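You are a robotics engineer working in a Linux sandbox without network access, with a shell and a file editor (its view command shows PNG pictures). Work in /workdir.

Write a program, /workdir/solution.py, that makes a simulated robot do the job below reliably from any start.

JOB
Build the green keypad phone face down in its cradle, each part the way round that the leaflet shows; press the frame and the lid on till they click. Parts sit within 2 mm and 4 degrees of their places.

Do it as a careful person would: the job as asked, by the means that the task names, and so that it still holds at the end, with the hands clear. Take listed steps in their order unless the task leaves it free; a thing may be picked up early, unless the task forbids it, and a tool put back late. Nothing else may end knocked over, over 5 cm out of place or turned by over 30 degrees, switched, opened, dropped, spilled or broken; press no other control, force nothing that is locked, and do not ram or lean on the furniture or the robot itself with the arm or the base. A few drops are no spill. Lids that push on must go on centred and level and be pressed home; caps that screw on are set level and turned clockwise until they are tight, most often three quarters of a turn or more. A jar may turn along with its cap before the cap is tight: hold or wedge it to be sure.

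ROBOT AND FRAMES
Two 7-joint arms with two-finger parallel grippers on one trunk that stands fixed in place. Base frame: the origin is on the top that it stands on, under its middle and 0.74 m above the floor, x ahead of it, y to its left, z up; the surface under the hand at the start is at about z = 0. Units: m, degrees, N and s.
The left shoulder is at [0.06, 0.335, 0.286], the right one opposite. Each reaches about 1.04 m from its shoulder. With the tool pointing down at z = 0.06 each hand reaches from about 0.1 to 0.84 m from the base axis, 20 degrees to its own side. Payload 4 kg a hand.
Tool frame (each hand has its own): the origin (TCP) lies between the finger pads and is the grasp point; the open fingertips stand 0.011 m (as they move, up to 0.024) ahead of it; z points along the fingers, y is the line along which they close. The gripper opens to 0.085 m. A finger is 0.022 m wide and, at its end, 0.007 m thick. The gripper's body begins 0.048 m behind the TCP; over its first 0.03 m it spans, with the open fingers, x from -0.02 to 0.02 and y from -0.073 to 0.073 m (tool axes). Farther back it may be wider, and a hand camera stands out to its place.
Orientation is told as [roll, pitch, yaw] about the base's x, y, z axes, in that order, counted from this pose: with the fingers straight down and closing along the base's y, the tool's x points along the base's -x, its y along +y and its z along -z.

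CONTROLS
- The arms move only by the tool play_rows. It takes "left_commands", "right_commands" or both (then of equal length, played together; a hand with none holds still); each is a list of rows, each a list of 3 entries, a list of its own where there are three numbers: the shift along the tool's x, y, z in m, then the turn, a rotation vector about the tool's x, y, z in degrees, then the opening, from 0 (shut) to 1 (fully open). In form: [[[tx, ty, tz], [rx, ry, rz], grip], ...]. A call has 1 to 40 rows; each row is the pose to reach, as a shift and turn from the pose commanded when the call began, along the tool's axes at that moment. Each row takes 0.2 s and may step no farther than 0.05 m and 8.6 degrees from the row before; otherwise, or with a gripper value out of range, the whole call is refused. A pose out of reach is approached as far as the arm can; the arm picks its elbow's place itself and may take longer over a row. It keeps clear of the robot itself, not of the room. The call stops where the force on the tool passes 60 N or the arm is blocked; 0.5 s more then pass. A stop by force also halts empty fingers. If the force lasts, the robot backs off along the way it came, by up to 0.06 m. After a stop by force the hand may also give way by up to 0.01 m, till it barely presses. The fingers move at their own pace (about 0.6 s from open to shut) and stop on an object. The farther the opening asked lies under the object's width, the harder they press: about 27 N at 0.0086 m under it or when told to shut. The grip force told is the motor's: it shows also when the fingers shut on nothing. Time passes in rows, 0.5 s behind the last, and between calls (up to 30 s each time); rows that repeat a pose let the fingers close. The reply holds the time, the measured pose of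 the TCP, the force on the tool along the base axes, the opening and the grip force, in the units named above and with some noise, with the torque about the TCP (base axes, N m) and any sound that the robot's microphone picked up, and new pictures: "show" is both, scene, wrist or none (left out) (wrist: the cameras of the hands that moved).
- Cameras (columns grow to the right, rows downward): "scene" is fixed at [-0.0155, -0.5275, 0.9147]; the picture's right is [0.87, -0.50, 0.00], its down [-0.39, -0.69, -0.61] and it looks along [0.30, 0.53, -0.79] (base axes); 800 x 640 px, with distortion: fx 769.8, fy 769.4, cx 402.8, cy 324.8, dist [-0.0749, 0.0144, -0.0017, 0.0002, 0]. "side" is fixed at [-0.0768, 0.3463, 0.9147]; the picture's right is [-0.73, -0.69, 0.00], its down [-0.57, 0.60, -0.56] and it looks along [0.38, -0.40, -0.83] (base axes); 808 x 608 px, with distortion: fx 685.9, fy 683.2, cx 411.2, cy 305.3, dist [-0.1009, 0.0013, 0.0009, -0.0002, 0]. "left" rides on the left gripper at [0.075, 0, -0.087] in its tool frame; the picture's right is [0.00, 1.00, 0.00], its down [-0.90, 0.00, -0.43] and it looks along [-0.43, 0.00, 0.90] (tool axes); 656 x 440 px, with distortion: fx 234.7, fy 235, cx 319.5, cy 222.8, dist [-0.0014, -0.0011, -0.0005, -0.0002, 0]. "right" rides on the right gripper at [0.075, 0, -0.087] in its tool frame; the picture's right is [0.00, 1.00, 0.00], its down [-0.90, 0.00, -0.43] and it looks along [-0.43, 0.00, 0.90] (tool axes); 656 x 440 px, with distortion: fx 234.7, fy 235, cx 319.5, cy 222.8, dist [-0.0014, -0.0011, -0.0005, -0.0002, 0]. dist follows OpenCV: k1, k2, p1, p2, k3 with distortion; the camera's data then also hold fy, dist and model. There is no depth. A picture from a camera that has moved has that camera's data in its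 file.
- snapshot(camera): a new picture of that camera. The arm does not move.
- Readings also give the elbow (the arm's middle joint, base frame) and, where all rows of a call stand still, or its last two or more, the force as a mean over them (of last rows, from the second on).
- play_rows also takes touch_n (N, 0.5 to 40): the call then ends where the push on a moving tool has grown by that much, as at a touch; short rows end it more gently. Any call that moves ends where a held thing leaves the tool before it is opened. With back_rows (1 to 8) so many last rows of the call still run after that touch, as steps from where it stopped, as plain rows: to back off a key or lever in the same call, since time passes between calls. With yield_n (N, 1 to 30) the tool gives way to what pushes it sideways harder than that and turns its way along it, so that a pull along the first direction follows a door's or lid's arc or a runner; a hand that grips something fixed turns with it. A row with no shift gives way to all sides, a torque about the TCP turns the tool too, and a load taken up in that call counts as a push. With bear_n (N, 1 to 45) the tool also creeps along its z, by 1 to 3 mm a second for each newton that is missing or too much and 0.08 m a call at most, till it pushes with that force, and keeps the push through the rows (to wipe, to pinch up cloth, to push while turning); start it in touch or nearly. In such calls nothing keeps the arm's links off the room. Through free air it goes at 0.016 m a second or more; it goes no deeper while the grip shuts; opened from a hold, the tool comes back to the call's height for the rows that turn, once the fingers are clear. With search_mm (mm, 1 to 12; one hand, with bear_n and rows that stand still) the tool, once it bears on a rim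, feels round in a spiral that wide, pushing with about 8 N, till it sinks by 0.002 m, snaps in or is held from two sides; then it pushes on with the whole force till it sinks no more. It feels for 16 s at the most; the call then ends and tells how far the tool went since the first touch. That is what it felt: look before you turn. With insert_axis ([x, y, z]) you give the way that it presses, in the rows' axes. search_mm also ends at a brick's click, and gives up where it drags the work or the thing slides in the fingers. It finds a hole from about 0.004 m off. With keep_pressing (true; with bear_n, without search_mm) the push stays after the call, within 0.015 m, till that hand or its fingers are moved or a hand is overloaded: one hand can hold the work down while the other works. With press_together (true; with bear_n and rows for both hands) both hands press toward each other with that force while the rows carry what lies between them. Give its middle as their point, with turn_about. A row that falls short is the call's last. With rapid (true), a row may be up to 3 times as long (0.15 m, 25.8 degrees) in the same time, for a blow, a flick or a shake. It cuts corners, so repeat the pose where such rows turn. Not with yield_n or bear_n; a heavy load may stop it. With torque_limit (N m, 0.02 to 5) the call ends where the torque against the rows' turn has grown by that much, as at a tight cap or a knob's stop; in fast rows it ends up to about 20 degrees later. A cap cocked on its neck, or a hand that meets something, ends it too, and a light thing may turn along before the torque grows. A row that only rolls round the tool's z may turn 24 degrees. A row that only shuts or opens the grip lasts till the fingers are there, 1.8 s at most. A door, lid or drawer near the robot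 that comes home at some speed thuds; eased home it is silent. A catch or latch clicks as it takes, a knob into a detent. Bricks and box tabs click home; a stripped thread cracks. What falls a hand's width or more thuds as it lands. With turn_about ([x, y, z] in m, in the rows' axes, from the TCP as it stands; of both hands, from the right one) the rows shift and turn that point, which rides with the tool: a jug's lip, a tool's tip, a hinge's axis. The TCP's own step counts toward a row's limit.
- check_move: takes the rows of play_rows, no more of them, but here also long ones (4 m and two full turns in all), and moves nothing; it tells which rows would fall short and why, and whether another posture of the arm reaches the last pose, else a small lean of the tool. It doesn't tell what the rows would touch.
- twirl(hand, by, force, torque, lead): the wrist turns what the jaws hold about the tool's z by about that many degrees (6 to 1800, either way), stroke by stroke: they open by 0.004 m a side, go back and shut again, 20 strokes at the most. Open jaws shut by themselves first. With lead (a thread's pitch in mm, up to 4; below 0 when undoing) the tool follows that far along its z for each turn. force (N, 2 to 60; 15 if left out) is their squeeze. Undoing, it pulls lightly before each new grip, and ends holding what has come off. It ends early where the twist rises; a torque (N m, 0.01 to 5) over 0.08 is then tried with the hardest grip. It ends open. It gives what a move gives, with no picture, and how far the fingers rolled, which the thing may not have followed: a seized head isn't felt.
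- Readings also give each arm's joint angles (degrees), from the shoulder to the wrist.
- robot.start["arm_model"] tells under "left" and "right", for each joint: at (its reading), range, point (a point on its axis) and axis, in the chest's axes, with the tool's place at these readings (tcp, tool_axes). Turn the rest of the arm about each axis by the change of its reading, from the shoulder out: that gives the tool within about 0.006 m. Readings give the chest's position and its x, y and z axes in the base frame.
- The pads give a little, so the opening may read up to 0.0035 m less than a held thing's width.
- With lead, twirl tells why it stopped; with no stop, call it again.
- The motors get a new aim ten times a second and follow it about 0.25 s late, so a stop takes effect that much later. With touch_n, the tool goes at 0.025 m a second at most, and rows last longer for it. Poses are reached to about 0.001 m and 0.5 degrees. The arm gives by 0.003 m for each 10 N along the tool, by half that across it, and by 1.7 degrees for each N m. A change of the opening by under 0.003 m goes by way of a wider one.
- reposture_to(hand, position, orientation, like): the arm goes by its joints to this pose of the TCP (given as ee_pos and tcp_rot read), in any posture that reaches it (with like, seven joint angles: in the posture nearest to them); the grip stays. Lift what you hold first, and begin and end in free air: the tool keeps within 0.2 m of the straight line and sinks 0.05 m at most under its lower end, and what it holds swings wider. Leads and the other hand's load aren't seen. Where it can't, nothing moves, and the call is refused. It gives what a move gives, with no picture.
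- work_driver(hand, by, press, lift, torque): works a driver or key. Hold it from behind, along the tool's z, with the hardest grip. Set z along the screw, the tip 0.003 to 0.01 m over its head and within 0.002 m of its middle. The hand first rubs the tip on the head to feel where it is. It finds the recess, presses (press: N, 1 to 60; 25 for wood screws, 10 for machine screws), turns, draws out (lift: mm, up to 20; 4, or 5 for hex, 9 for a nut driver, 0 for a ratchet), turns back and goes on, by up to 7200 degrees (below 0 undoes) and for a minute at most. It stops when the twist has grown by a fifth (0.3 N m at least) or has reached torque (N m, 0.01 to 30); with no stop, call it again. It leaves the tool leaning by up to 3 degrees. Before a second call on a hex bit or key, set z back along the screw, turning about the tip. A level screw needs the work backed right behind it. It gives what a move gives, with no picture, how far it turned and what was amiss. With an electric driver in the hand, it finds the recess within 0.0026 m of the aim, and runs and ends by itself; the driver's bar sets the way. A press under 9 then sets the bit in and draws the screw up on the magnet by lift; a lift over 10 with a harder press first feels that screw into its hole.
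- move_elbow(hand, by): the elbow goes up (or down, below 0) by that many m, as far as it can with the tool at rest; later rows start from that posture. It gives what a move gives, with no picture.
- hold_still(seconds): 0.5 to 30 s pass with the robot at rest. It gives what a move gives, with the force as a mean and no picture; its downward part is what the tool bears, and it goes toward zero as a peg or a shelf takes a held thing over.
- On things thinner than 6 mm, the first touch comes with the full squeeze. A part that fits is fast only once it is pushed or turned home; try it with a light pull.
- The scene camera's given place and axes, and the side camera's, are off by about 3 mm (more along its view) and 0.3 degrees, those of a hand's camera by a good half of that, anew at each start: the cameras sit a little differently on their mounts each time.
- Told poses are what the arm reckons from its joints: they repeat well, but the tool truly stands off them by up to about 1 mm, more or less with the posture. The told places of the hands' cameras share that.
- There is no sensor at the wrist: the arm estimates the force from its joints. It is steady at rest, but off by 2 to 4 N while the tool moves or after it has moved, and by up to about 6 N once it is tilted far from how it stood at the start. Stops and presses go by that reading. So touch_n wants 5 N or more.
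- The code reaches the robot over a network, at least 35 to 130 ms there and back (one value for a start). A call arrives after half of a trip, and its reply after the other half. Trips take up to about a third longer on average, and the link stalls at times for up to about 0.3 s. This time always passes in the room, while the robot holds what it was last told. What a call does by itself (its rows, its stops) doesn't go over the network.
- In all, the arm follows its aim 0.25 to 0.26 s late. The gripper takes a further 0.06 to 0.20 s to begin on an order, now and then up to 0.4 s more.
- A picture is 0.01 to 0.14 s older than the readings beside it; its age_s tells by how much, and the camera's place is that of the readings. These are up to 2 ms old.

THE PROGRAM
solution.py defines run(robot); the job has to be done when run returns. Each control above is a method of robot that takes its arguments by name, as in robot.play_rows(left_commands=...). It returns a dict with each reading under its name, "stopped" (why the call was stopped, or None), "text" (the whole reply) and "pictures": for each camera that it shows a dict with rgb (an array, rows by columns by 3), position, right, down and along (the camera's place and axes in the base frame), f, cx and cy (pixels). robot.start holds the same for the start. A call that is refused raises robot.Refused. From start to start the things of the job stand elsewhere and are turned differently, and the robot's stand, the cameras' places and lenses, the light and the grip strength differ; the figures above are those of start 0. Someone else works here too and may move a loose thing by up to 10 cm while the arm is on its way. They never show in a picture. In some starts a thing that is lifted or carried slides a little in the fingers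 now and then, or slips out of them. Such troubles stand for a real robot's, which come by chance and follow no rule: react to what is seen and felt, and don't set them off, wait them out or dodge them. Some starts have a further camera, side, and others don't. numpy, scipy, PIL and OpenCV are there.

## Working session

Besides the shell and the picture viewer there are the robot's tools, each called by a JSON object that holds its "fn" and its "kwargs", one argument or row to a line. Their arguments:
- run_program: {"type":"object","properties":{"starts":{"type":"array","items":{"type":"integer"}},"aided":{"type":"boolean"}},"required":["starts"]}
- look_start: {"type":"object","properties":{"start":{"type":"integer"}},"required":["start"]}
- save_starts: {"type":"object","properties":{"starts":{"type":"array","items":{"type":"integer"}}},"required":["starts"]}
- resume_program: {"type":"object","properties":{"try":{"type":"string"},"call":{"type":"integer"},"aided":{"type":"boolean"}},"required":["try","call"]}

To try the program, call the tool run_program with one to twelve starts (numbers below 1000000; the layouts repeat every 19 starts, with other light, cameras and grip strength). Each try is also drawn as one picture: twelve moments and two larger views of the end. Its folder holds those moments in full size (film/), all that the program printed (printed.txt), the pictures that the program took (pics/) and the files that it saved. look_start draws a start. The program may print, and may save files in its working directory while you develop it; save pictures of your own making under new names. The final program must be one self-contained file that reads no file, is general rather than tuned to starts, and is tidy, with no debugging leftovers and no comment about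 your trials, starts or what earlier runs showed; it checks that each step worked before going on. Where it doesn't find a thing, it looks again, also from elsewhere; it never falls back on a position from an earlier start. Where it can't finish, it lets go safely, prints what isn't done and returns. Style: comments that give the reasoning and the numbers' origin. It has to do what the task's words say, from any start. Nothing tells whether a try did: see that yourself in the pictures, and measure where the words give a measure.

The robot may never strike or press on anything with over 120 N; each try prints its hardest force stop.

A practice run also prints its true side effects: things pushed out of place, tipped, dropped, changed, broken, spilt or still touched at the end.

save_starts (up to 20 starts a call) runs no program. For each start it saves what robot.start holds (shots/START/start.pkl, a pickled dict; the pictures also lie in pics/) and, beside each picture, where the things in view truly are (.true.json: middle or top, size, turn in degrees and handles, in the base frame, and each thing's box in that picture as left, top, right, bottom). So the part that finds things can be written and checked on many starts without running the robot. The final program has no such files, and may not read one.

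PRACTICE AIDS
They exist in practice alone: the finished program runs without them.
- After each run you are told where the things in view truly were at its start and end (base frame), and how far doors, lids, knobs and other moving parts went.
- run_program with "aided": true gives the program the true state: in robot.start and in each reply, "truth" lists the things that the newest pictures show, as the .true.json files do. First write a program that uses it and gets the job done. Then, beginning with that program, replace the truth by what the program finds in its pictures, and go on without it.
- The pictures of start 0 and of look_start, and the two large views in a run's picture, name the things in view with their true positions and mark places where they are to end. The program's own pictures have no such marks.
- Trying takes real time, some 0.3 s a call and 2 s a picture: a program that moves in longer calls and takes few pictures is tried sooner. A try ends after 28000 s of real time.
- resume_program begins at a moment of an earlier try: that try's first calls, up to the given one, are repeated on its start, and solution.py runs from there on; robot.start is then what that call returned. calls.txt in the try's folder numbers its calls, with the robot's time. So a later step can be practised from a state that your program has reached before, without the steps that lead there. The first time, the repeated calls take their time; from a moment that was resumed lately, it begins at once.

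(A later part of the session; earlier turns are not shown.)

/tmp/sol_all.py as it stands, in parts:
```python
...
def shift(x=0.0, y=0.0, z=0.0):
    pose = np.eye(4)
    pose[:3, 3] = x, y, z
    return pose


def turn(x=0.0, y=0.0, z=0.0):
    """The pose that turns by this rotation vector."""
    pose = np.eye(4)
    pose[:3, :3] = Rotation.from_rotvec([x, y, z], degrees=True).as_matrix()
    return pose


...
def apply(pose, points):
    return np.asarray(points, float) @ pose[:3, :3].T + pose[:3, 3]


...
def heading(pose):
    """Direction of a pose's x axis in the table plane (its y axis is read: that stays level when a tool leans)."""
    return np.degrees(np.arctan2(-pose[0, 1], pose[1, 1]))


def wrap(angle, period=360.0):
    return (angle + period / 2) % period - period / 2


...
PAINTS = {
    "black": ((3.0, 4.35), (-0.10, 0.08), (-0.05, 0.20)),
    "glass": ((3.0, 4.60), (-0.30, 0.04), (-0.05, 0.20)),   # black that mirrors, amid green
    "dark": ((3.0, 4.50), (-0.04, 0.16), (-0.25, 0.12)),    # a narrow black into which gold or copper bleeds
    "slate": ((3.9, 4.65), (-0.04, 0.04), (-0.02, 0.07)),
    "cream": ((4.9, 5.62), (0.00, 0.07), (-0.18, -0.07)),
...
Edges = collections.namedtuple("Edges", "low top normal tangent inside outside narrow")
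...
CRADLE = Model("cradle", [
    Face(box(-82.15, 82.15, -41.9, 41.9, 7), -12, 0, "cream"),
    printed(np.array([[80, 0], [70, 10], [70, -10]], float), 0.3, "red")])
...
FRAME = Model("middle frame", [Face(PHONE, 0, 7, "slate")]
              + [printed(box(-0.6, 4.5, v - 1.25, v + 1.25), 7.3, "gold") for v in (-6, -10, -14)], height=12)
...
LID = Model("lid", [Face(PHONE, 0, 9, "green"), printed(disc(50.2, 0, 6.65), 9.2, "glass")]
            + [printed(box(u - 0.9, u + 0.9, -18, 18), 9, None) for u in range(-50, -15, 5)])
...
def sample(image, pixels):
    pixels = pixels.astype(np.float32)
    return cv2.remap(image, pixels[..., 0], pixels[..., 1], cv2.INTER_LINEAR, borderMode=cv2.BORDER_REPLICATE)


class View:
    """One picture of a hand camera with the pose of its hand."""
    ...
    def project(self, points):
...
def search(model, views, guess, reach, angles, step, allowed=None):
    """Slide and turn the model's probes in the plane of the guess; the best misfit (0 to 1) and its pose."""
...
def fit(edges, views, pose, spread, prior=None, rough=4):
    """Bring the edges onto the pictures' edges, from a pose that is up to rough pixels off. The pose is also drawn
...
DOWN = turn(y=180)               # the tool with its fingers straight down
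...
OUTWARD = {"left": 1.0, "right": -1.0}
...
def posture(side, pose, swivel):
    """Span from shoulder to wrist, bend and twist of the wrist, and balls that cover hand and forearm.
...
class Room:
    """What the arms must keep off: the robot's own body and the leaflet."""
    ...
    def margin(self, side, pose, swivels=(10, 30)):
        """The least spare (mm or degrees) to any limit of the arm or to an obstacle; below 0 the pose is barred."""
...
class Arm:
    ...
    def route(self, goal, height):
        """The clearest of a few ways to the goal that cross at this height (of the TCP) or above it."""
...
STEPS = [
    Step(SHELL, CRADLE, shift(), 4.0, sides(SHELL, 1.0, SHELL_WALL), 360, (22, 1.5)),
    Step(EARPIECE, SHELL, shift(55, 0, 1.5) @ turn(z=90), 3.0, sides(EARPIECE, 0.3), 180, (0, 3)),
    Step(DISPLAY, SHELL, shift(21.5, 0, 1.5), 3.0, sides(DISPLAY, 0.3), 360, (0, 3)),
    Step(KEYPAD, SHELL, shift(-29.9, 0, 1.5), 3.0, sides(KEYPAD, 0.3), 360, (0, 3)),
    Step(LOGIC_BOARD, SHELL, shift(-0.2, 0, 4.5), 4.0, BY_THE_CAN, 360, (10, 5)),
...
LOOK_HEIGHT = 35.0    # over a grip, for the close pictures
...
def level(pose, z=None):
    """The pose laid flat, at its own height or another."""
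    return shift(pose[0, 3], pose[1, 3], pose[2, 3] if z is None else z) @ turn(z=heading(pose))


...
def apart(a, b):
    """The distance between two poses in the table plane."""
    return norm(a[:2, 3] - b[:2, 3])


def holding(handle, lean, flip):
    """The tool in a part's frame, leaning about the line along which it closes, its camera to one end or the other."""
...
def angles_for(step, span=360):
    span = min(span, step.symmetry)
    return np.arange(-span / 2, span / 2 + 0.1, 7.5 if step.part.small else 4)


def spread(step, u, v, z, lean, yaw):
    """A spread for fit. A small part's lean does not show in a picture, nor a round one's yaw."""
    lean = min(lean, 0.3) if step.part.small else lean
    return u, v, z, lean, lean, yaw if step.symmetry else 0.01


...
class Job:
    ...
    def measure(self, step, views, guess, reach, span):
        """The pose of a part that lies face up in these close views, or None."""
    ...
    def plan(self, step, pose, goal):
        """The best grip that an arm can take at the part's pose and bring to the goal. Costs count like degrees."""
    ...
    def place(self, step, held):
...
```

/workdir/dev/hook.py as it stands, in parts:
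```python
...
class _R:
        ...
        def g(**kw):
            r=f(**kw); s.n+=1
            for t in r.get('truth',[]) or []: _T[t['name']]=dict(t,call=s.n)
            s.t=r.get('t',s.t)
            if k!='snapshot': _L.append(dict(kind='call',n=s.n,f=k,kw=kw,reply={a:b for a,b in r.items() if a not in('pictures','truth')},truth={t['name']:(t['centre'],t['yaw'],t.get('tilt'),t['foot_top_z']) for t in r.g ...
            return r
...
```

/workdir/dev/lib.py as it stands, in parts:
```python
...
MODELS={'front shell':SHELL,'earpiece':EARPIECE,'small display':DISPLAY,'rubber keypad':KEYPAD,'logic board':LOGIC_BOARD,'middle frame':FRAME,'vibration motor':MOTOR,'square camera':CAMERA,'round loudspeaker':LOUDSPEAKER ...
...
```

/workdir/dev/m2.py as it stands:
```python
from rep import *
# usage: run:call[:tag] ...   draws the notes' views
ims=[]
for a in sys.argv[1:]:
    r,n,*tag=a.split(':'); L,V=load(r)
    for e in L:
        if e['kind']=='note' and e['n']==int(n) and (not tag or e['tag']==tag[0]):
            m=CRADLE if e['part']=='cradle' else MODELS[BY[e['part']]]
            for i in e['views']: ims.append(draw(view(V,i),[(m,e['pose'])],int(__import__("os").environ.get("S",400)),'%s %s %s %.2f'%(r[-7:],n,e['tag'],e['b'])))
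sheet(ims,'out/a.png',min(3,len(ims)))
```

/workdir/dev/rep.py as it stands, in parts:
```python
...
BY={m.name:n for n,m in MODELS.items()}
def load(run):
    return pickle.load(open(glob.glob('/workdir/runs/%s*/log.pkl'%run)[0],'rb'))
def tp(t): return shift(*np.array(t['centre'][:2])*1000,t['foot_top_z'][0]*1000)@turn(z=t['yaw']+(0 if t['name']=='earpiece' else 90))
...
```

```bash
cd /workdir; ls shots | tr '\n' ' '; ls shots/12 shots/12/pics; cat dev/q4.py; python - <<'E'
import json,glob
d=json.load(open(glob.glob('/workdir/shots/12/pics/*scene.true.json')[0])); print(type(d), (d if isinstance(d,list) else list(d.items()))[:2])
E
```

```text
0 1 10 11 12 13 14 15 16 17 18 2 3 4 5 6 7 8 9 shots/12:
pics
start.pkl

shots/12/pics:
000_left.json
000_left.png
000_left.true.json
000_right.json
000_right.png
000_right.true.json
000_scene.json
000_scene.png
000_scene.true.json
000_side.json
000_side.png
000_side.true.json
from q2 import *
for run in ('019_start3','018_start9','018_start2','014_start5'):
    j,L,V=fake(run); j.built={CRADLE:np.eye(4)}; j.cradle=None; t=time.time(); j.take_stock(); T=V[8][5]
    print(run,'%.1fs'%(time.time()-t),[(np.round(b).tolist(),np.round(p[:2,3]).tolist(),round(heading(p))) for b,p in j.furniture[:-9]],[(T[n]['centre'][:2],T[n]['yaw']) for n in ('front parts board','rear parts board')])
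    if run[:3]=='019':
        e=[e for e in L if e['kind']=='note' and e['tag']=='last'][2]
        for k in range(4):
            t=time.time(); g=j.plan(STEPS[0],e['pose'],j.seat(STEPS[0])); pl=e['pose']@g.handle.place
            print('  ',g.arm.side,g.handle.place[:3,3],rotvec(g.handle.place),g.opening,'%.1f'%j.hindrance(SHELL,apply(e['pose']@g.hold,finger_points(g.opening))),'%.1fs'%(time.time()-t)); j.failed_grips.append(pl)
    else:
        out=[]
        for st in STEPS:
            pose=j.lying[st.part]; g=j.plan(st,pose,j.cradle@(shift(z=4.5) if st.base is FRAME else np.eye(4))@st.seat)
            out.append('%s%d/%d'%(g.arm.side[0],g.handle.cost,g.opening-g.handle.width)); del j.lying[st.part]
        print('  ',out)
<class 'dict'> [('time_s', 0.0), ('things', [{'name': 'front shell', 'centre': [0.267, 0.133, 0.019], 'size': [0.054, 0.126, 0.008], 'yaw': -77.0, 'tilt': 0, 'foot_top_z': [0.015, 0.024], 'box': [289, 230, 354, 273]}, {'name': 'rubber keypad', 'centre': [0.145, 0.105, 0.017], 'size': [0.044, 0.046, 0.003], 'yaw': -77.0, 'tilt': 0, 'foot_top_z': [0.015, 0.018], 'box': [255, 273, 291, 296]}, {'name': 'small display', 'centre': [0.165, 0.014, 0.017], 'size': [0.04, 0.05, 0.003], 'yaw': -77.0, 'tilt': 0, 'foot_top_z': [0.015, 0.018], 'box': [292, 293, 330, 320]}, {'name': 'earpiece', 'centre': [0.166, -0.309, 0.017], 'size': [0.018, 0.009, 0.003], 'yaw': -97.0, 'tilt': 0, 'foot_top_z': [0.015, 0.018], 'box': [431, 419, 443, 430]}, {'name': 'logic board', 'centre': [0.287, 0.041, 0.017], 'size': [0.049, 0.121, 0.005], 'yaw': -77.0, 'tilt': 0, 'foot_top_z': [0.015, 0.02], 'box': [330, 251, 389, 288]}, {'name': 'round loudspeaker', 'centre': [0.211, -0.314, 0.018], 'size': [0.02, 0.02, 0.006], 'yaw': -97.0, 'tilt': 0, 'foot_top_z': [0.015, 0.021], 'box':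 [455, 404, 470, 417]}, {'name': 'square camera', 'centre': [0.205, -0.37, 0.018], 'size': [0.011, 0.011, 0.006], 'yaw': -97.0, 'tilt': 0, 'foot_top_z': [0.015, 0.021], 'box': [482, 431, 493, 442]}, {'name': 'vibration motor', 'centre': [0.16, -0.365, 0.018], 'size': [0.007, 0.016, 0.006], 'yaw': -97.0, 'tilt': 0, 'foot_top_z': [0.015, 0.021], 'box': [454, 446, 466, 457]}, {'name': 'slim battery', 'centre': [0.193, -0.25, 0.018], 'size': [0.038, 0.056, 0.006], 'yaw': -97.0, 'tilt': 0, 'foot_top_z': [0.015, 0.021], 'box': [422, 373, 447, 403]}, {'name': 'middle frame', 'centre': [0.123, -0.454, 0.01], 'size': [0.054, 0.126, 0.012], 'yaw': -40.0, 'tilt': 4, 'foot_top_z': [0.0, 0.02], 'box': [462, 472, 513, 567]}, {'name': 'battery lid', 'centre': [0.284, -0.457, 0.009], 'size': [0.054, 0.126, 0.009], 'yaw': -154.0, 'tilt': 4, 'foot_top_z': [0.0, 0.019], 'box': [523, 418, 621, 485]}, {'name': 'front parts board', 'centre': [0.233, 0.077, 0.008], 'size': [0.19, 0.24, 0.015], 'yaw': -77.0, 'tilt': 0, 'foot_top_z': [0.0, 0.015], 'box': [240, 228, 398, 338]}, {'name': 'keypad phone leaflet', 'centre': [0.55, -0.222, 0.133], 'size': [0.42, 0.193, 0.265], 'yaw': -99.0, 'tilt': 0, 'foot_top_z': [0.0, 0.265], 'box': [456, 98, 734, 388]}, {'name': 'rear parts board', 'centre': [0.266, -0.316, 0.008], 'size': [0.19, 0.24, 0.015], 'yaw': -97.0, 'tilt': 0, 'foot_top_z': [0.0, 0.015], 'box': [423, 330, 595, 483]}])]
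```

View /workdir/runs/023_start107/film.png

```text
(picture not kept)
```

```bash
cd /workdir; cat > dev/r1.py <<'E'
from rep import *
import json
class FakeArm(Arm):
    def __init__(s,side,room):
        s.side=side; s.room=room; o=OUTWARD[side]; s.aim=shift(150,720*o,200)@turn(z=180+77*o)@DOWN; s.joints=[0]*7
def things(k):
    T={}
    for f in glob.glob('/workdir/shots/%d/pics/*.true.json'%k):
        for t in json.load(open(f))['things']: T[t['name']]=t
    return T
CR={0:(350,-20),1:(350,80),2:(350,80),4:(300,-70),5:(350,-20),7:(350,30),12:(350,-120),18:(300,-70),16:(300,30),9:(350,-70)}
def job(k):
    T=things(k); j=Job.__new__(Job); j.room=Room(); j.arms={s:FakeArm(s,j.room) for s in OUTWARD}; j.arm=j.arms['left']
    j.mistaken=[]; j.failed_grips=[]; j.built={CRADLE:np.eye(4)}; j.furniture=[]
    lf=T.get('keypad phone leaflet'); 
    c=CR.get(k)
    if c is None:
        x=300 if lf is not None and lf['centre'][0]<0.58 and k not in(12,) else 350
        y=(T['front shell']['centre'][1]+T['earpiece']['centre'][1])*500-30; c=(x,round((y-30)/50)*50+30)
    j.cradle=shift(*c,12)
    if lf: a=np.radians(lf['yaw']+90); j.room.leaflet_foot=(lf['centre'][0]*1000-96/np.cos(a)+np.tan(a)*lf['centre'][1]*1000,-np.tan(a))
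    else: j.room.leaflet_foot=(c[0]+160,0)
    j.lying={m:tp(T[n]) for n,m in MODELS.items() if n in T}
    for m in (FRAME,LID):
        if m in j.lying: j.lying[m][2,3]=T[BY[m.name]]['centre'][2]*1000-m.height/2
    return j,T
if __name__=='__main__':
  for k in range(19):
    j,T=job(k); out=[]
    for st in STEPS:
        if st.part not in j.lying: out.append('?'); continue
        pose=j.lying[st.part]; goal=j.cradle@(shift(z=4.5) if st.base is FRAME else np.eye(4))@st.seat
        try: g=j.plan(st,pose,goal)
        except Trouble: out.append('NONE'); continue
        tool=pose@turn(z=g.turned)@g.hold; over=shift(z=LOOK_HEIGHT)@tool
        m=min(j.room.margin(g.arm.side,p) for p in g.arm.route(over,68))
        a=FakeArm(g.arm.side,j.room); a.aim=over; a.joints[6]=posture(a.side,over,20)[2]*OUTWARD[a.side]; m2=min(j.room.margin(a.side,p) for p in a.route(shift(z=20)@goal@g.hold,68))
        lean=np.degrees(np.arccos(-tool[2,2]))
        out.append('%s%s%s%s'%(g.arm.side[0],'/%d'%lean if lean>1 else '','h%d'%g.handle.cost if g.handle.cost else '','T' if abs(wrap(heading(pose)+g.turned-heading(goal)))>100 and st.symmetry==180 else '')+('(%d,%d)'%(m,m2) if min(m,m2)<8 else '')); del j.lying[st.part]; j.arm=g.arm
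    print(k,j.cradle[:2,3],' '.join(out))
E
python dev/r1.py
```

```text
0 [350.0 -20.0] l l l r r r l l l l r
1 [350.0 80.0] l l r rh6(6,30) r r r r r r l
2 [350.0 80.0] l l r r r r l l l l l
3 [350.0 80.0] l l r r r r l l l l l
4 [300.0 -70.0] r l l r r r lh3 l l l l
5 [350.0 -20.0] l l l r r r l l l l lh8
6 [350.0 80.0] l l r rh6 r l l l l l l
7 [350.0 30.0] l l r r r r l l l l r
8 [350.0 30.0] l l l r r r l l l l l
9 [350.0 -70.0] l l l l l l lh3(7,31) l/9 l l r
10 [300.0 80.0] l l r r r rh24 l l l l l
11 [350.0 80.0] r r r r r r r r r r l
12 [350.0 -120.0] l l/20h15T l r r l/29h16(-3,2) r/29(4,18) l/10 l l r
13 [350.0 30.0] l l r r r r/9 l l l l l
14 [350.0 80.0] r r r r r l l l l l l
15 [350.0 -120.0] l l l l l r/20 l/9(-11,35) r/9 l l l
16 [300.0 30.0] l l r r r r l l l l r
17 [350.0 80.0] r r r r/10h6 r r l l l l l
18 [300.0 -70.0] l l r r r l l l l l r/workdir/dev/r1.py:38: RuntimeWarning: invalid value encountered in arccos
  lean=np.degrees(np.arccos(-tool[2,2]))
```

```bash
cd /workdir; ls runs | tr '\n' ' '; for r in runs/*start12 runs/*start31 runs/*start15; do echo $r; tail -3 $r/printed.txt | cut -c1-200; done; python - <<'E'
import sys; sys.path.insert(0,'dev')
from r1 import *
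j,T=job(12); st=STEPS[5]; pose=j.lying[FRAME]; goal=j.cradle@st.seat
print(pose[:3,3],heading(pose))
for side in OUTWARD:
  for h in st.handles:
    for flip in (180,0):
      row=[]
      for lean in range(-50,51,10):
        hold=holding(h,lean,flip)
        a=min(j.room.margin(side,shift(z=z)@pose@hold) for z in (0,35)); b=min(j.room.margin(side,shift(z=z)@goal@hold) for z in (0,35))
        row.append('%4d/%-4d'%(a,b) if a>-15 else '    .    ')
      if any('/' in r for r in row): print(side[0],'%3d'%h.place[0,3],'%3d'%flip,''.join(row))
E
```

```text
002_start0 003_start0 004_start0 005_start0 006_start12 007_start1 007_start12 007_start15 007_start18 007_start4 007_start8 008_start12 008_start4 009_start0 009_start10 009_start14 009_start17 009_start23 009_start31 009_start5 009_start9 010_start0 010_start5 011_start0 011_start5 011_start9 012_start0 012_start5 013_start0 013_start5 013_start9 014_start5 014_start9 015_start0 015_start14 015_start8 015_start9 016_start8 016_start9 017_start8 017_start9 018_start2 018_start3 018_start9 019_start3 020_start3 021_start11 021_start3 021_start6 022_start107 022_start113 022_start130 022_start142 023_start107 023_start113 023_start190 023_start191 023_start192 023_start194 023_start195 023_start197 runs/006_start12
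vibration motor right [ 187. -368.   68.] [-0.3, 30.0, -7.4] [-49.9, 47.1, -55.3, 134.9, 38.2, 55.9, 134.0] model twist [179, -166, -141] 89.5
square camera right [ 224. -372.   72.] [-0.1, 20.5, -7.1] [-51.9, 41.2, -57.3, 135.6, 40.2, 50.4, 134.4] model twist [179, -165, -139] 91.0
battery lid right [ 283. -457.   66.] [0.3, 0.0, 116.1] [-159.1, -55.8, -91.3, 138.2, -66.2, 64.2, 47.5] model twist [36, 66, 98] 101.2
runs/007_start12
plan square camera ('right', 20, 0, 0, 16)
plan battery lid ('right', 0, 180, 0, 11)
t 136.6
runs/008_start12
CHECK every row is in reach
again None [ 344.9 -409.9  169.6]
[-23.3, 23.2, 48.5, 113.1, -21.7, 53.3, 32.8] [ 213.3 -403.9  671. ]
runs/009_start31
park [-56.9, 20.0, 27.0, 105.3, -10.9, 57.2, 11.4] 
park [-58.9, 19.9, 24.6, 104.8, -9.9, 57.5, 10.5] 
t 159.6
runs/007_start15
plan vibration motor ('left', -10, 180, 0, 15)
plan square camera ('right', 10, 0, 0, 35)
t 115.9
[123.0 -454.0 4.0] 50.00000000000001
l   0 180     .        .        .        .        .        .        .       1/37     0/16    -2/-4      .    
l   0   0     .        .        .        .        .        .        .       1/44     0/40    -2/24    -3/-17 
l  16 180     .        .        .        .        .        .        .      -1/24    -3/3     -2/-17     .    
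l  16   0     .        .        .        .        .        .        .      -1/44    -3/35    -2/11    -1/-30 
l -16 180     .        .        .        .        .        .        .      -8/44     4/28    -1/8       .    
l -16   0     .        .        .        .        .        .        .      -8/44     4/40     0/34    -2/-4  
l  32 180     .        .        .        .        .        .     -12/30    -3/11    -2/-9    -1/-29     .    
l  32   0     .        .        .        .        .        .     -12/46    -3/44    -2/22     0/-1     3/-43 
l -32 180     .        .        .        .        .        .        .        .      11/32    -1/10      .    
l -32   0     .        .        .        .        .        .        .        .      11/40     6/34     1/8   
l  48 180     .        .        .        .        .        .      -2/17    -1/-1     1/-22   -1/-42     .    
l  48   0     .        .        .        .        .        .      -2/46    -1/33     1/9      5/-14   10/-56 
l -48 180     .        .        .        .        .        .        .        .       5/32    -1/10      .    
l -48   0     .        .        .        .        .        .        .        .       5/40    14/34     8/21  
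r   0 180   12/-30   21/-18   -6/3       .        .        .        .        .        .        .        .    
r   0   0     .      -1/-18   -6/3       .        .        .        .        .        .        .        .    
r  16 180   12/-26   20/-17     .        .        .        .        .        .        .        .        .    
r  16   0     .      -1/-12     .        .        .        .        .        .        .        .      -2/-30 
r -16 180   12/-32   21/-24    7/-4      .        .        .        .        .        .        .        .    
r -16   0     .      -1/-24    7/-4      .        .        .        .        .        .        .        .    
r  32 180   12/-21    6/-17     .        .        .        .        .        .        .        .        .    
r  32   0     .      -1/-5      .        .        .        .        .        .        .        .       3/-43 
r -32 180   12/-34   21/-28   21/-11     .        .        .        .        .        .        .        .    
r -32   0     .      -1/-28   19/-11     .        .        .        .        .        .        .        .    
r  48 180   12/-16   -6/-10     .        .        .        .        .        .        .     -11/-42     .    
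r  48   0     .      -6/2       .        .        .        .        .        .        .     -11/-14   10/-56 
r -48 180   12/-34   21/-31   27/-17   -7/8       .        .        .        .        .        .        .    
r -48   0     .      -1/-31   19/-17   -7/8       .        .        .        .        .        .        .    
```

```bash
cd /workdir; rm -f out/a.png; S=300 python dev/m2.py 023_start197:62 023_start197:67 023_start197:261
```

```text
(no output)
```

View /workdir/out/a.png

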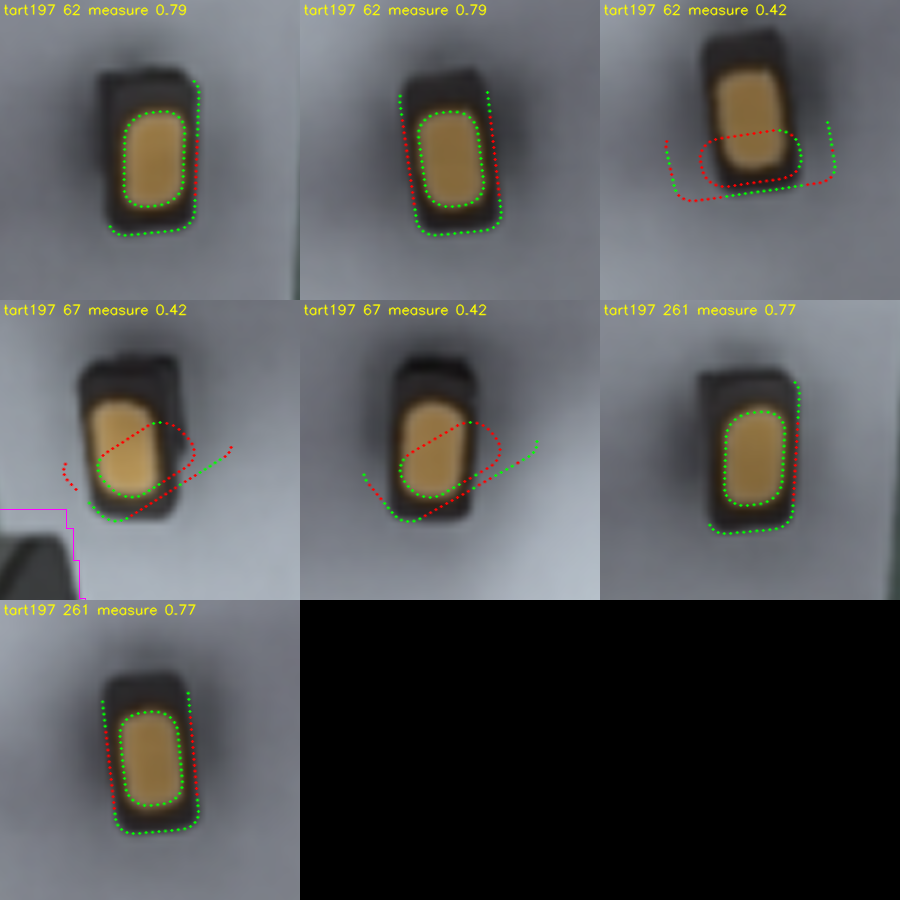

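```bash
cd /workdir; cat > dev/mkset.py <<'E'
from rep import *
out=[]
for f in sorted(glob.glob('/workdir/runs/*/log.pkl')):
    run=f.split('/')[-2]
    if run<'014': continue
    try: L,V=pickle.load(open(f,'rb'))
    except Exception as x: print(run,x); continue
    if not isinstance(L,list) or not L or 'kind' not in L[0]: continue
    seen=set(); c=collections.Counter()
    for e in L:
        if e['kind']=='note' and e['tag'] in('measure','seated','last') and (e['n'],e['tag']) not in seen and e['truth']:
            seen.add((e['n'],e['tag'])); t=e['truth'].get(BY[e['part']])
            if t is None: continue
            key=(e['part'],e['tag'],tuple(np.round(e['pose'][:2,3]/15)))
            c[key]+=1
            if c[key]>2: continue
            out.append(dict(run=run,n=e['n'],tag=e['tag'],part=e['part'],views=[V[i][:5] for i in e['views']],pose=e['pose'],a=e['a'],b=e['b'],t=t,cradle=e['cradle']))
    print(run,len(out),end='; ')
pickle.dump(out,open('/tmp/set.pkl','wb'))
E
python dev/mkset.py; ls -la /tmp/set.pkl; df -h /tmp /workdir | cat; free -g
```

```text
014_start5 44; 014_start9 64; 015_start0 64; 015_start14 64; 015_start8 64; 015_start9 64; 016_start8 70; 016_start9 76; 017_start8 80; 017_start9 84; 018_start2 103; 018_start3 113; 018_start9 154; 019_start3 160; 020_start3 254; 021_start11 301; 021_start3 500; 021_start6 576; 023_start107 596; 023_start113 640; 023_start190 694; 023_start191 738; 023_start192 782; 023_start194 826; 023_start195 874; 023_start197 930; -rw-r--r-- 1 agent agent 1422607099 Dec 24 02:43 /tmp/set.pkl
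Filesystem      Size  Used Avail Use% Mounted on
/dev/vda        252G  9.4G   72G  12% /
/dev/vda        252G  9.4G   72G  12% /
               total        used        free      shared  buff/cache   available
Mem:               3           0           2           0           0           3
Swap:              0           0           0
```

```bash
cd /workdir; python - <<'E'
import pickle
S=pickle.load(open('/tmp/set.pkl','rb'))
sm=('earpiece','vibration motor','square camera','loudspeaker')
pickle.dump([s for s in S if s['tag']=='measure' and s['part'] in sm],open('/tmp/set_small.pkl','wb'))
pickle.dump([s for s in S if s['tag']=='measure' and s['part'] not in sm],open('/tmp/set_large.pkl','wb'))
pickle.dump([s for s in S if s['tag']=='seated'],open('/tmp/set_seated.pkl','wb'))
E
rm /tmp/set.pkl; ls -la /tmp/set_*; cat > dev/r2.py <<'E'
from rep import *
S=pickle.load(open('/tmp/set_small.pkl','rb'))
for name in sys.argv[1:]:
  st=next(x for x in STEPS if name in x.part.name); part=st.part; pos=[];neg=[]
  j=Job.__new__(Job); j.free_for=lambda *a:None; j.lying={}; rec=[]
  j.note=lambda tag,part,views,pose,a,b: rec.append((pose,a,b))
  g=np.random.default_rng(0)
  for s in S:
    if s['part']!=part.name: continue
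    views=[View(*v) for v in s['views']]; T=tp(s['t']); up=s['t']['tilt']<30
    if apart(T,s['pose'])<20 and up:
        guess=T@shift(*g.normal(0,3,2))@turn(z=g.normal(0,6)); r=j.measure(st,views,guess,16,45); p,a,b=rec[-1]
        sy=st.symmetry or 1; pos.append((a,b,apart(p,T),abs(wrap(heading(p)-heading(T),sy)),r is not None,s['run'][1:3]+s['run'][9:]+':%d'%s['n']))
    else:
        r=j.measure(st,views,s['pose'],16,360); p,a,b=rec[-1]
        if not(up and apart(p,T)<5): neg.append((a,b,r is not None,s['run'][1:3]+s['run'][9:]+':%d'%s['n'],apart(p,T)<10))
  print(part.name,len(pos),'accepted',sum(p[4] for p in pos),'| neg',len(neg),'accepted',sum(n[2] for n in neg))
  print('  pos',' '.join('%.2f/%.2f%s'%(p[0],p[1],'' if p[2]<2.5 and p[3]<8 else '!%.0f,%.0f,%s'%(p[2],p[3],p[5])) for p in sorted(pos,key=lambda p:p[1]-p[0])[:12]))
  print('  neg',' '.join('%.2f/%.2f%s'%(n[0],n[1],'T'*n[4]) for n in sorted(neg,key=lambda n:n[0]-n[1])[:12]))
E
time python dev/r2.py earpiece motor camera speaker
```

```text
-rw-r--r-- 1 agent agent 386636417 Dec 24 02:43 /tmp/set_large.pkl
-rw-r--r-- 1 agent agent 449046460 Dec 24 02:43 /tmp/set_seated.pkl
-rw-r--r-- 1 agent agent 406574619 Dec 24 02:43 /tmp/set_small.pkl
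earpiece 31 accepted 28 | neg 73 accepted 9
  pos 0.42/0.57 0.42/0.78 0.42/0.84 0.14/0.57 0.33/0.80 0.09/0.56 0.33/0.84 0.30/0.86 0.27/0.86 0.32/0.93 0.23/0.85 0.25/0.88
  neg 0.25/0.54T 0.27/0.54T 0.27/0.52 0.27/0.51T 0.31/0.49 0.30/0.42T 0.35/0.46 0.37/0.41 0.30/0.33 0.40/0.42 0.30/0.31 0.35/0.35
vibration motor 17 accepted 17 | neg 45 accepted 0
  pos 0.02/0.82 0.02/0.82 0.02/0.85 0.02/0.86 0.04/0.91 0.10/0.99 0.02/0.92 0.03/0.94 0.04/0.95 0.04/0.96 0.03/0.98 0.03/0.99
  neg 0.33/0.45 0.29/0.38 0.33/0.38 0.33/0.37 0.32/0.35 0.33/0.35 0.27/0.29 0.27/0.29 0.28/0.29 0.34/0.35 0.27/0.28 0.33/0.33
square camera 17 accepted 17 | neg 16 accepted 0
  pos 0.02/0.61 0.02/0.66 0.10/0.80 0.02/0.73 0.05/0.76 0.02/0.76 0.07/0.82 0.05/0.82 0.08/0.89 0.07/0.90 0.02/0.86 0.04/0.89
  neg 0.27/0.51 0.27/0.47 0.28/0.48 0.28/0.47 0.30/0.37T 0.29/0.35 0.29/0.31T 0.34/0.34T 0.36/0.34T 0.40/0.36T 0.37/0.31T 0.42/0.32
loudspeaker 14 accepted 14 | neg 26 accepted 0
  pos 0.17/0.89 0.15/0.88 0.18/0.93 0.16/0.92 0.16/0.94 0.15/0.94 0.14/0.94 0.15/0.95 0.16/0.97 0.17/0.98 0.16/0.97 0.17/1.00
  neg 0.42/0.41 0.36/0.30T 0.38/0.22 0.41/0.23 0.40/0.21 0.37/0.17 0.40/0.19 0.37/0.14 0.48/0.24 0.44/0.19 0.41/0.17 0.45/0.17
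real	0m11.877s
user	0m11.799s
sys	0m0.244s
```

```bash
cd /workdir; cat > dev/r3.py <<'E'
from rep import *
S=[s for s in pickle.load(open('/tmp/set_small.pkl','rb')) if s['part']=='earpiece']
st=STEPS[1]; part=st.part
rows=[]
for s in S:
    views=[View(*v) for v in s['views']]; T=tp(s['t'])
    if apart(T,s['pose'])<20 and s['t']['tilt']<30:
        p,sup=fit(part.edges,views,T,spread(st,5,5,5,4,5))
        o=[]
        for paint,w,spots in part.probes:
            P=apply(p,np.c_[spots,np.full(len(spots),2.8)]); c=np.array([[sample(ch,v.project(P)[None])[0] for ch in v.colour] for v in views]).transpose(1,0,2).reshape(3,-1)
            o.append('%s L%.2f-%.2f-%.2f rg%.2f by%.2f'%(paint[0]+'+-'[not w],*np.percentile(c[0],[10,50,90]),np.median(c[1]),np.median(c[2])))
        print(s['run'][1:3]+s['run'][9:],s['n'],'%.2f'%sup,' | '.join(o))
E
python dev/r3.py | awk 'NR%2==1'
```

```text
145 109 0.89 d- L4.43-4.74-4.92 rg-0.05 by0.08 | d+ L3.85-3.92-4.06 rg0.03 by-0.01 | g+ L4.58-4.69-4.77 rg0.25 by-0.64
168 26 0.94 d- L4.51-4.73-5.05 rg-0.05 by0.09 | d+ L3.84-4.01-4.21 rg0.04 by-0.01 | g+ L4.70-4.81-4.93 rg0.25 by-0.64
178 26 0.91 d- L4.47-4.74-5.02 rg-0.05 by0.09 | d+ L3.91-4.01-4.15 rg0.03 by-0.01 | g+ L4.72-4.81-4.93 rg0.25 by-0.63
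182 58 0.84 d- L4.35-4.61-5.06 rg-0.05 by0.08 | d+ L3.73-3.82-4.11 rg0.05 by-0.04 | g+ L4.60-4.77-4.94 rg0.24 by-0.65
183 82 0.57 d- L4.28-4.46-4.54 rg-0.57 by-0.04 | d+ L4.10-4.15-4.20 rg-0.08 by-0.06 | g+ L4.95-4.99-5.02 rg0.19 by-0.66
189 62 0.91 d- L4.45-4.80-4.98 rg-0.05 by0.08 | d+ L3.86-3.92-4.04 rg0.02 by-0.02 | g+ L4.58-4.65-4.69 rg0.25 by-0.65
203 215 0.99 d- L4.21-4.48-4.64 rg-0.20 by0.04 | d+ L3.88-3.96-4.17 rg0.01 by-0.03 | g+ L4.74-4.89-4.97 rg0.24 by-0.66
2111 161 0.83 d- L4.30-4.58-5.08 rg-0.19 by0.04 | d+ L4.00-4.22-4.49 rg0.03 by-0.10 | g+ L4.96-5.02-5.07 rg0.20 by-0.68
2111 173 0.87 d- L4.37-4.56-4.99 rg-0.19 by0.04 | d+ L3.91-4.07-4.49 rg0.02 by-0.09 | g+ L4.56-4.76-4.87 rg0.22 by-0.66
216 129 0.98 d- L4.49-4.89-5.02 rg-0.05 by0.08 | d+ L4.11-4.20-4.31 rg0.03 by-0.03 | g+ L4.93-5.14-5.31 rg0.17 by-0.60
23107 74 0.99 d- L3.77-4.90-5.12 rg-0.05 by0.08 | d+ L3.97-4.06-4.23 rg-0.00 by0.00 | g+ L4.75-4.88-5.00 rg0.19 by-0.61
23190 111 0.99 d- L4.48-4.92-5.03 rg-0.05 by0.08 | d+ L4.01-4.05-4.12 rg0.03 by-0.02 | g+ L4.70-4.73-4.77 rg0.24 by-0.64
23192 66 0.79 d- L4.40-4.62-4.88 rg-0.04 by0.08 | d+ L3.80-3.84-4.07 rg0.05 by-0.05 | g+ L4.62-4.72-4.83 rg0.25 by-0.64
23195 74 0.88 d- L4.48-4.78-4.90 rg-0.05 by0.08 | d+ L3.88-3.93-4.03 rg0.04 by-0.06 | g+ L4.61-4.69-4.73 rg0.24 by-0.65
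23197 67 0.86 d- L4.27-4.67-5.04 rg-0.04 by0.09 | d+ L3.70-3.75-4.03 rg0.06 by-0.03 | g+ L4.60-4.65-4.82 rg0.25 by-0.67
23197 214 0.68 d- L3.74-4.50-4.74 rg-0.03 by0.09 | d+ L3.69-3.80-3.86 rg0.04 by-0.01 | g+ L4.39-4.52-4.58 rg0.24 by-0.67
```

```bash
cd /workdir; cat > dev/r4.py <<'E'
from rep import *
S=[s for s in pickle.load(open('/tmp/set_small.pkl','rb')) if s['part']=='earpiece']
st=STEPS[1]; part=st.part
def measure(views,guess,reach,span,K,gold):
    finds=sorted((search(part,views,level(guess,z),reach,angles_for(st,span),0.7) for z in range(0,32,4)),key=lambda f:f[0])[:K]
    res=[]
    for m,p in finds:
        p,sup=fit(part.edges,views,p,spread(st,5,5,5,4,5))
        if gold:
            E=Edges(*[a[part.edges.inside=='gold'] for a in part.edges]); sup=fit(E,views,p,[.01]*6,rough=2)[1]
        res.append((p,m,sup))
    return max(res,key=lambda r:r[2]-r[1])
def ev(K,gold):
  g=np.random.default_rng(0); pos=[];neg=[]
  for s in S:
    views=[View(*v) for v in s['views']]; T=tp(s['t']); up=s['t']['tilt']<30
    if apart(T,s['pose'])<20 and up:
        p,a,b=measure(views,T@shift(*g.normal(0,3,2))@turn(z=g.normal(0,6)),16,45,K,gold)
        pos.append((a,b,apart(p,T),abs(wrap(heading(p)-heading(T),180)),s['run'][1:3]+s['run'][9:]+':%d'%s['n']))
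    else:
        p,a,b=measure(views,s['pose'],16,360,K,gold)
        if not(up and apart(p,T)<5): neg.append((a,b,s['run'][1:3]+s['run'][9:]+':%d'%s['n'],apart(p,T)<10))
  print('  pos',' '.join('%.2f/%.2f%s'%(p[0],p[1],'' if p[2]<2.5 and p[3]<8 else '!%.0f,%.0f,%s'%p[2:]) for p in sorted(pos,key=lambda p:p[1]-p[0])[:8]), 'maxmisfit %.2f'%max(p[0] for p in pos))
  print('  neg',' '.join('%.2f/%.2f%s'%(n[0],n[1],'T'*n[3]) for n in sorted(neg,key=lambda n:n[0]-n[1])[:8]))
d0=PAINTS['dark']
for name,dark,ring in [('orig',d0,d0),('tight',((3,4.3),(-.03,.16),(-.25,.04)),None),('ring',d0,((3,4.05),(-.04,.16),(-.25,.12))),('both',((3,4.3),(-.04,.16),(-.25,.06)),((3,4.05),(-.04,.16),(-.25,.06)))]:
    PAINTS['dark']=dark; PAINTS['ring']=ring or dark; part.probes[0]=('ring',False,part.probes[0][2])
    for K,gold in ((1,0),(1,1),(3,1)): print(name,K,gold); ev(K,gold)
E
time python dev/r4.py
```

```text
orig 1 0
  pos 0.42/0.57 0.42/0.78 0.42/0.84 0.14/0.57 0.33/0.80 0.09/0.56 0.33/0.84 0.30/0.86 maxmisfit 0.42
  neg 0.25/0.54T 0.27/0.54T 0.27/0.52 0.27/0.51T 0.31/0.49 0.30/0.42T 0.35/0.46 0.37/0.41
orig 1 1
  pos 0.42/0.76 0.42/1.00 0.42/1.00 0.19/0.79 0.33/1.00 0.33/1.00 0.32/1.00 0.30/1.00 maxmisfit 0.42
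  neg 0.25/0.63T 0.27/0.64T 0.27/0.64T 0.39/0.63 0.40/0.55 0.34/0.49 0.35/0.49 0.37/0.46
orig 3 1
  pos 0.43/0.80 0.42/1.00 0.42/1.00 0.19/0.79 0.33/1.00 0.33/1.00 0.32/1.00 0.30/1.00 maxmisfit 0.43
  neg 0.25/0.63T 0.27/0.64T 0.27/0.64T 0.39/0.63 0.40/0.55 0.34/0.49 0.30/0.44 0.35/0.49
tight 1 0
  pos 0.25/0.59 0.15/0.57 0.09/0.57 0.22/0.85 0.21/0.86 0.23/0.90 0.18/0.90 0.15/0.87 maxmisfit 0.25
  neg 0.40/0.79 0.20/0.49T 0.22/0.47T 0.23/0.47T 0.30/0.49 0.27/0.38T 0.31/0.36 0.39/0.43
tight 1 1
  pos 0.25/0.63 0.21/0.75 0.15/0.87 0.23/1.00 0.22/1.00 0.17/0.98 0.18/1.00 0.17/0.99 maxmisfit 0.25
  neg 0.40/0.83 0.20/0.52T 0.23/0.54T 0.22/0.50T 0.37/0.50 0.39/0.51 0.37/0.48 0.38/0.46
tight 3 1
  pos 0.25/0.63 0.21/0.75 0.15/0.87 0.23/1.00 0.22/1.00 0.17/0.98 0.18/1.00 0.17/0.99 maxmisfit 0.25
  neg 0.41/0.84 0.20/0.52T 0.23/0.54T 0.22/0.50T 0.49/0.63 0.40/0.54 0.37/0.50 0.38/0.49
ring 1 0
  pos 0.14/0.57 0.09/0.56 0.14/0.69 0.13/0.78 0.15/0.84 0.17/0.88 0.09/0.80 0.12/0.86 maxmisfit 0.17
  neg 0.37/0.84 0.14/0.56T 0.11/0.54T 0.14/0.51T 0.25/0.52 0.20/0.44T 0.27/0.46 0.28/0.40
ring 1 1
  pos 0.17/0.79 0.14/0.83 0.12/0.87 0.15/0.98 0.15/1.00 0.14/1.00 0.13/1.00 0.12/1.00 maxmisfit 0.17
  neg 0.11/0.63T 0.14/0.64T 0.14/0.64T 0.39/0.63 0.20/0.39T 0.26/0.43 0.29/0.45 0.34/0.49
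ring 3 1
  pos 0.17/0.79 0.14/0.83 0.12/0.87 0.15/0.98 0.15/1.00 0.14/1.00 0.13/1.00 0.12/1.00 maxmisfit 0.17
  neg 0.11/0.63T 0.14/0.64T 0.14/0.64T 0.25/0.52T 0.39/0.63 0.30/0.50 0.26/0.43 0.38/0.55
both 1 0
  pos 0.14/0.57 0.09/0.56 0.14/0.65 0.20/0.86 0.13/0.83 0.11/0.84 0.14/0.88 0.13/0.87 maxmisfit 0.20
  neg 0.38/0.82 0.15/0.48T 0.17/0.50T 0.17/0.49T 0.30/0.48 0.23/0.38T 0.29/0.36 0.36/0.41
both 1 1
  pos 0.14/0.68 0.20/0.76 0.13/0.87 0.16/0.98 0.14/1.00 0.14/1.00 0.13/1.00 0.12/1.00 maxmisfit 0.20
  neg 0.38/0.88 0.17/0.60T 0.15/0.51T 0.17/0.50T 0.35/0.50 0.23/0.35T 0.37/0.48 0.36/0.46
both 3 1
  pos 0.20/0.76 0.17/0.80 0.13/0.87 0.16/0.98 0.14/1.00 0.14/1.00 0.13/1.00 0.12/1.00 maxmisfit 0.20
  neg 0.38/0.88 0.17/0.60T 0.15/0.51T 0.17/0.50T 0.27/0.43T 0.35/0.50 0.37/0.48 0.37/0.48
real	1m50.598s
user	1m50.577s
sys	0m0.208s
```

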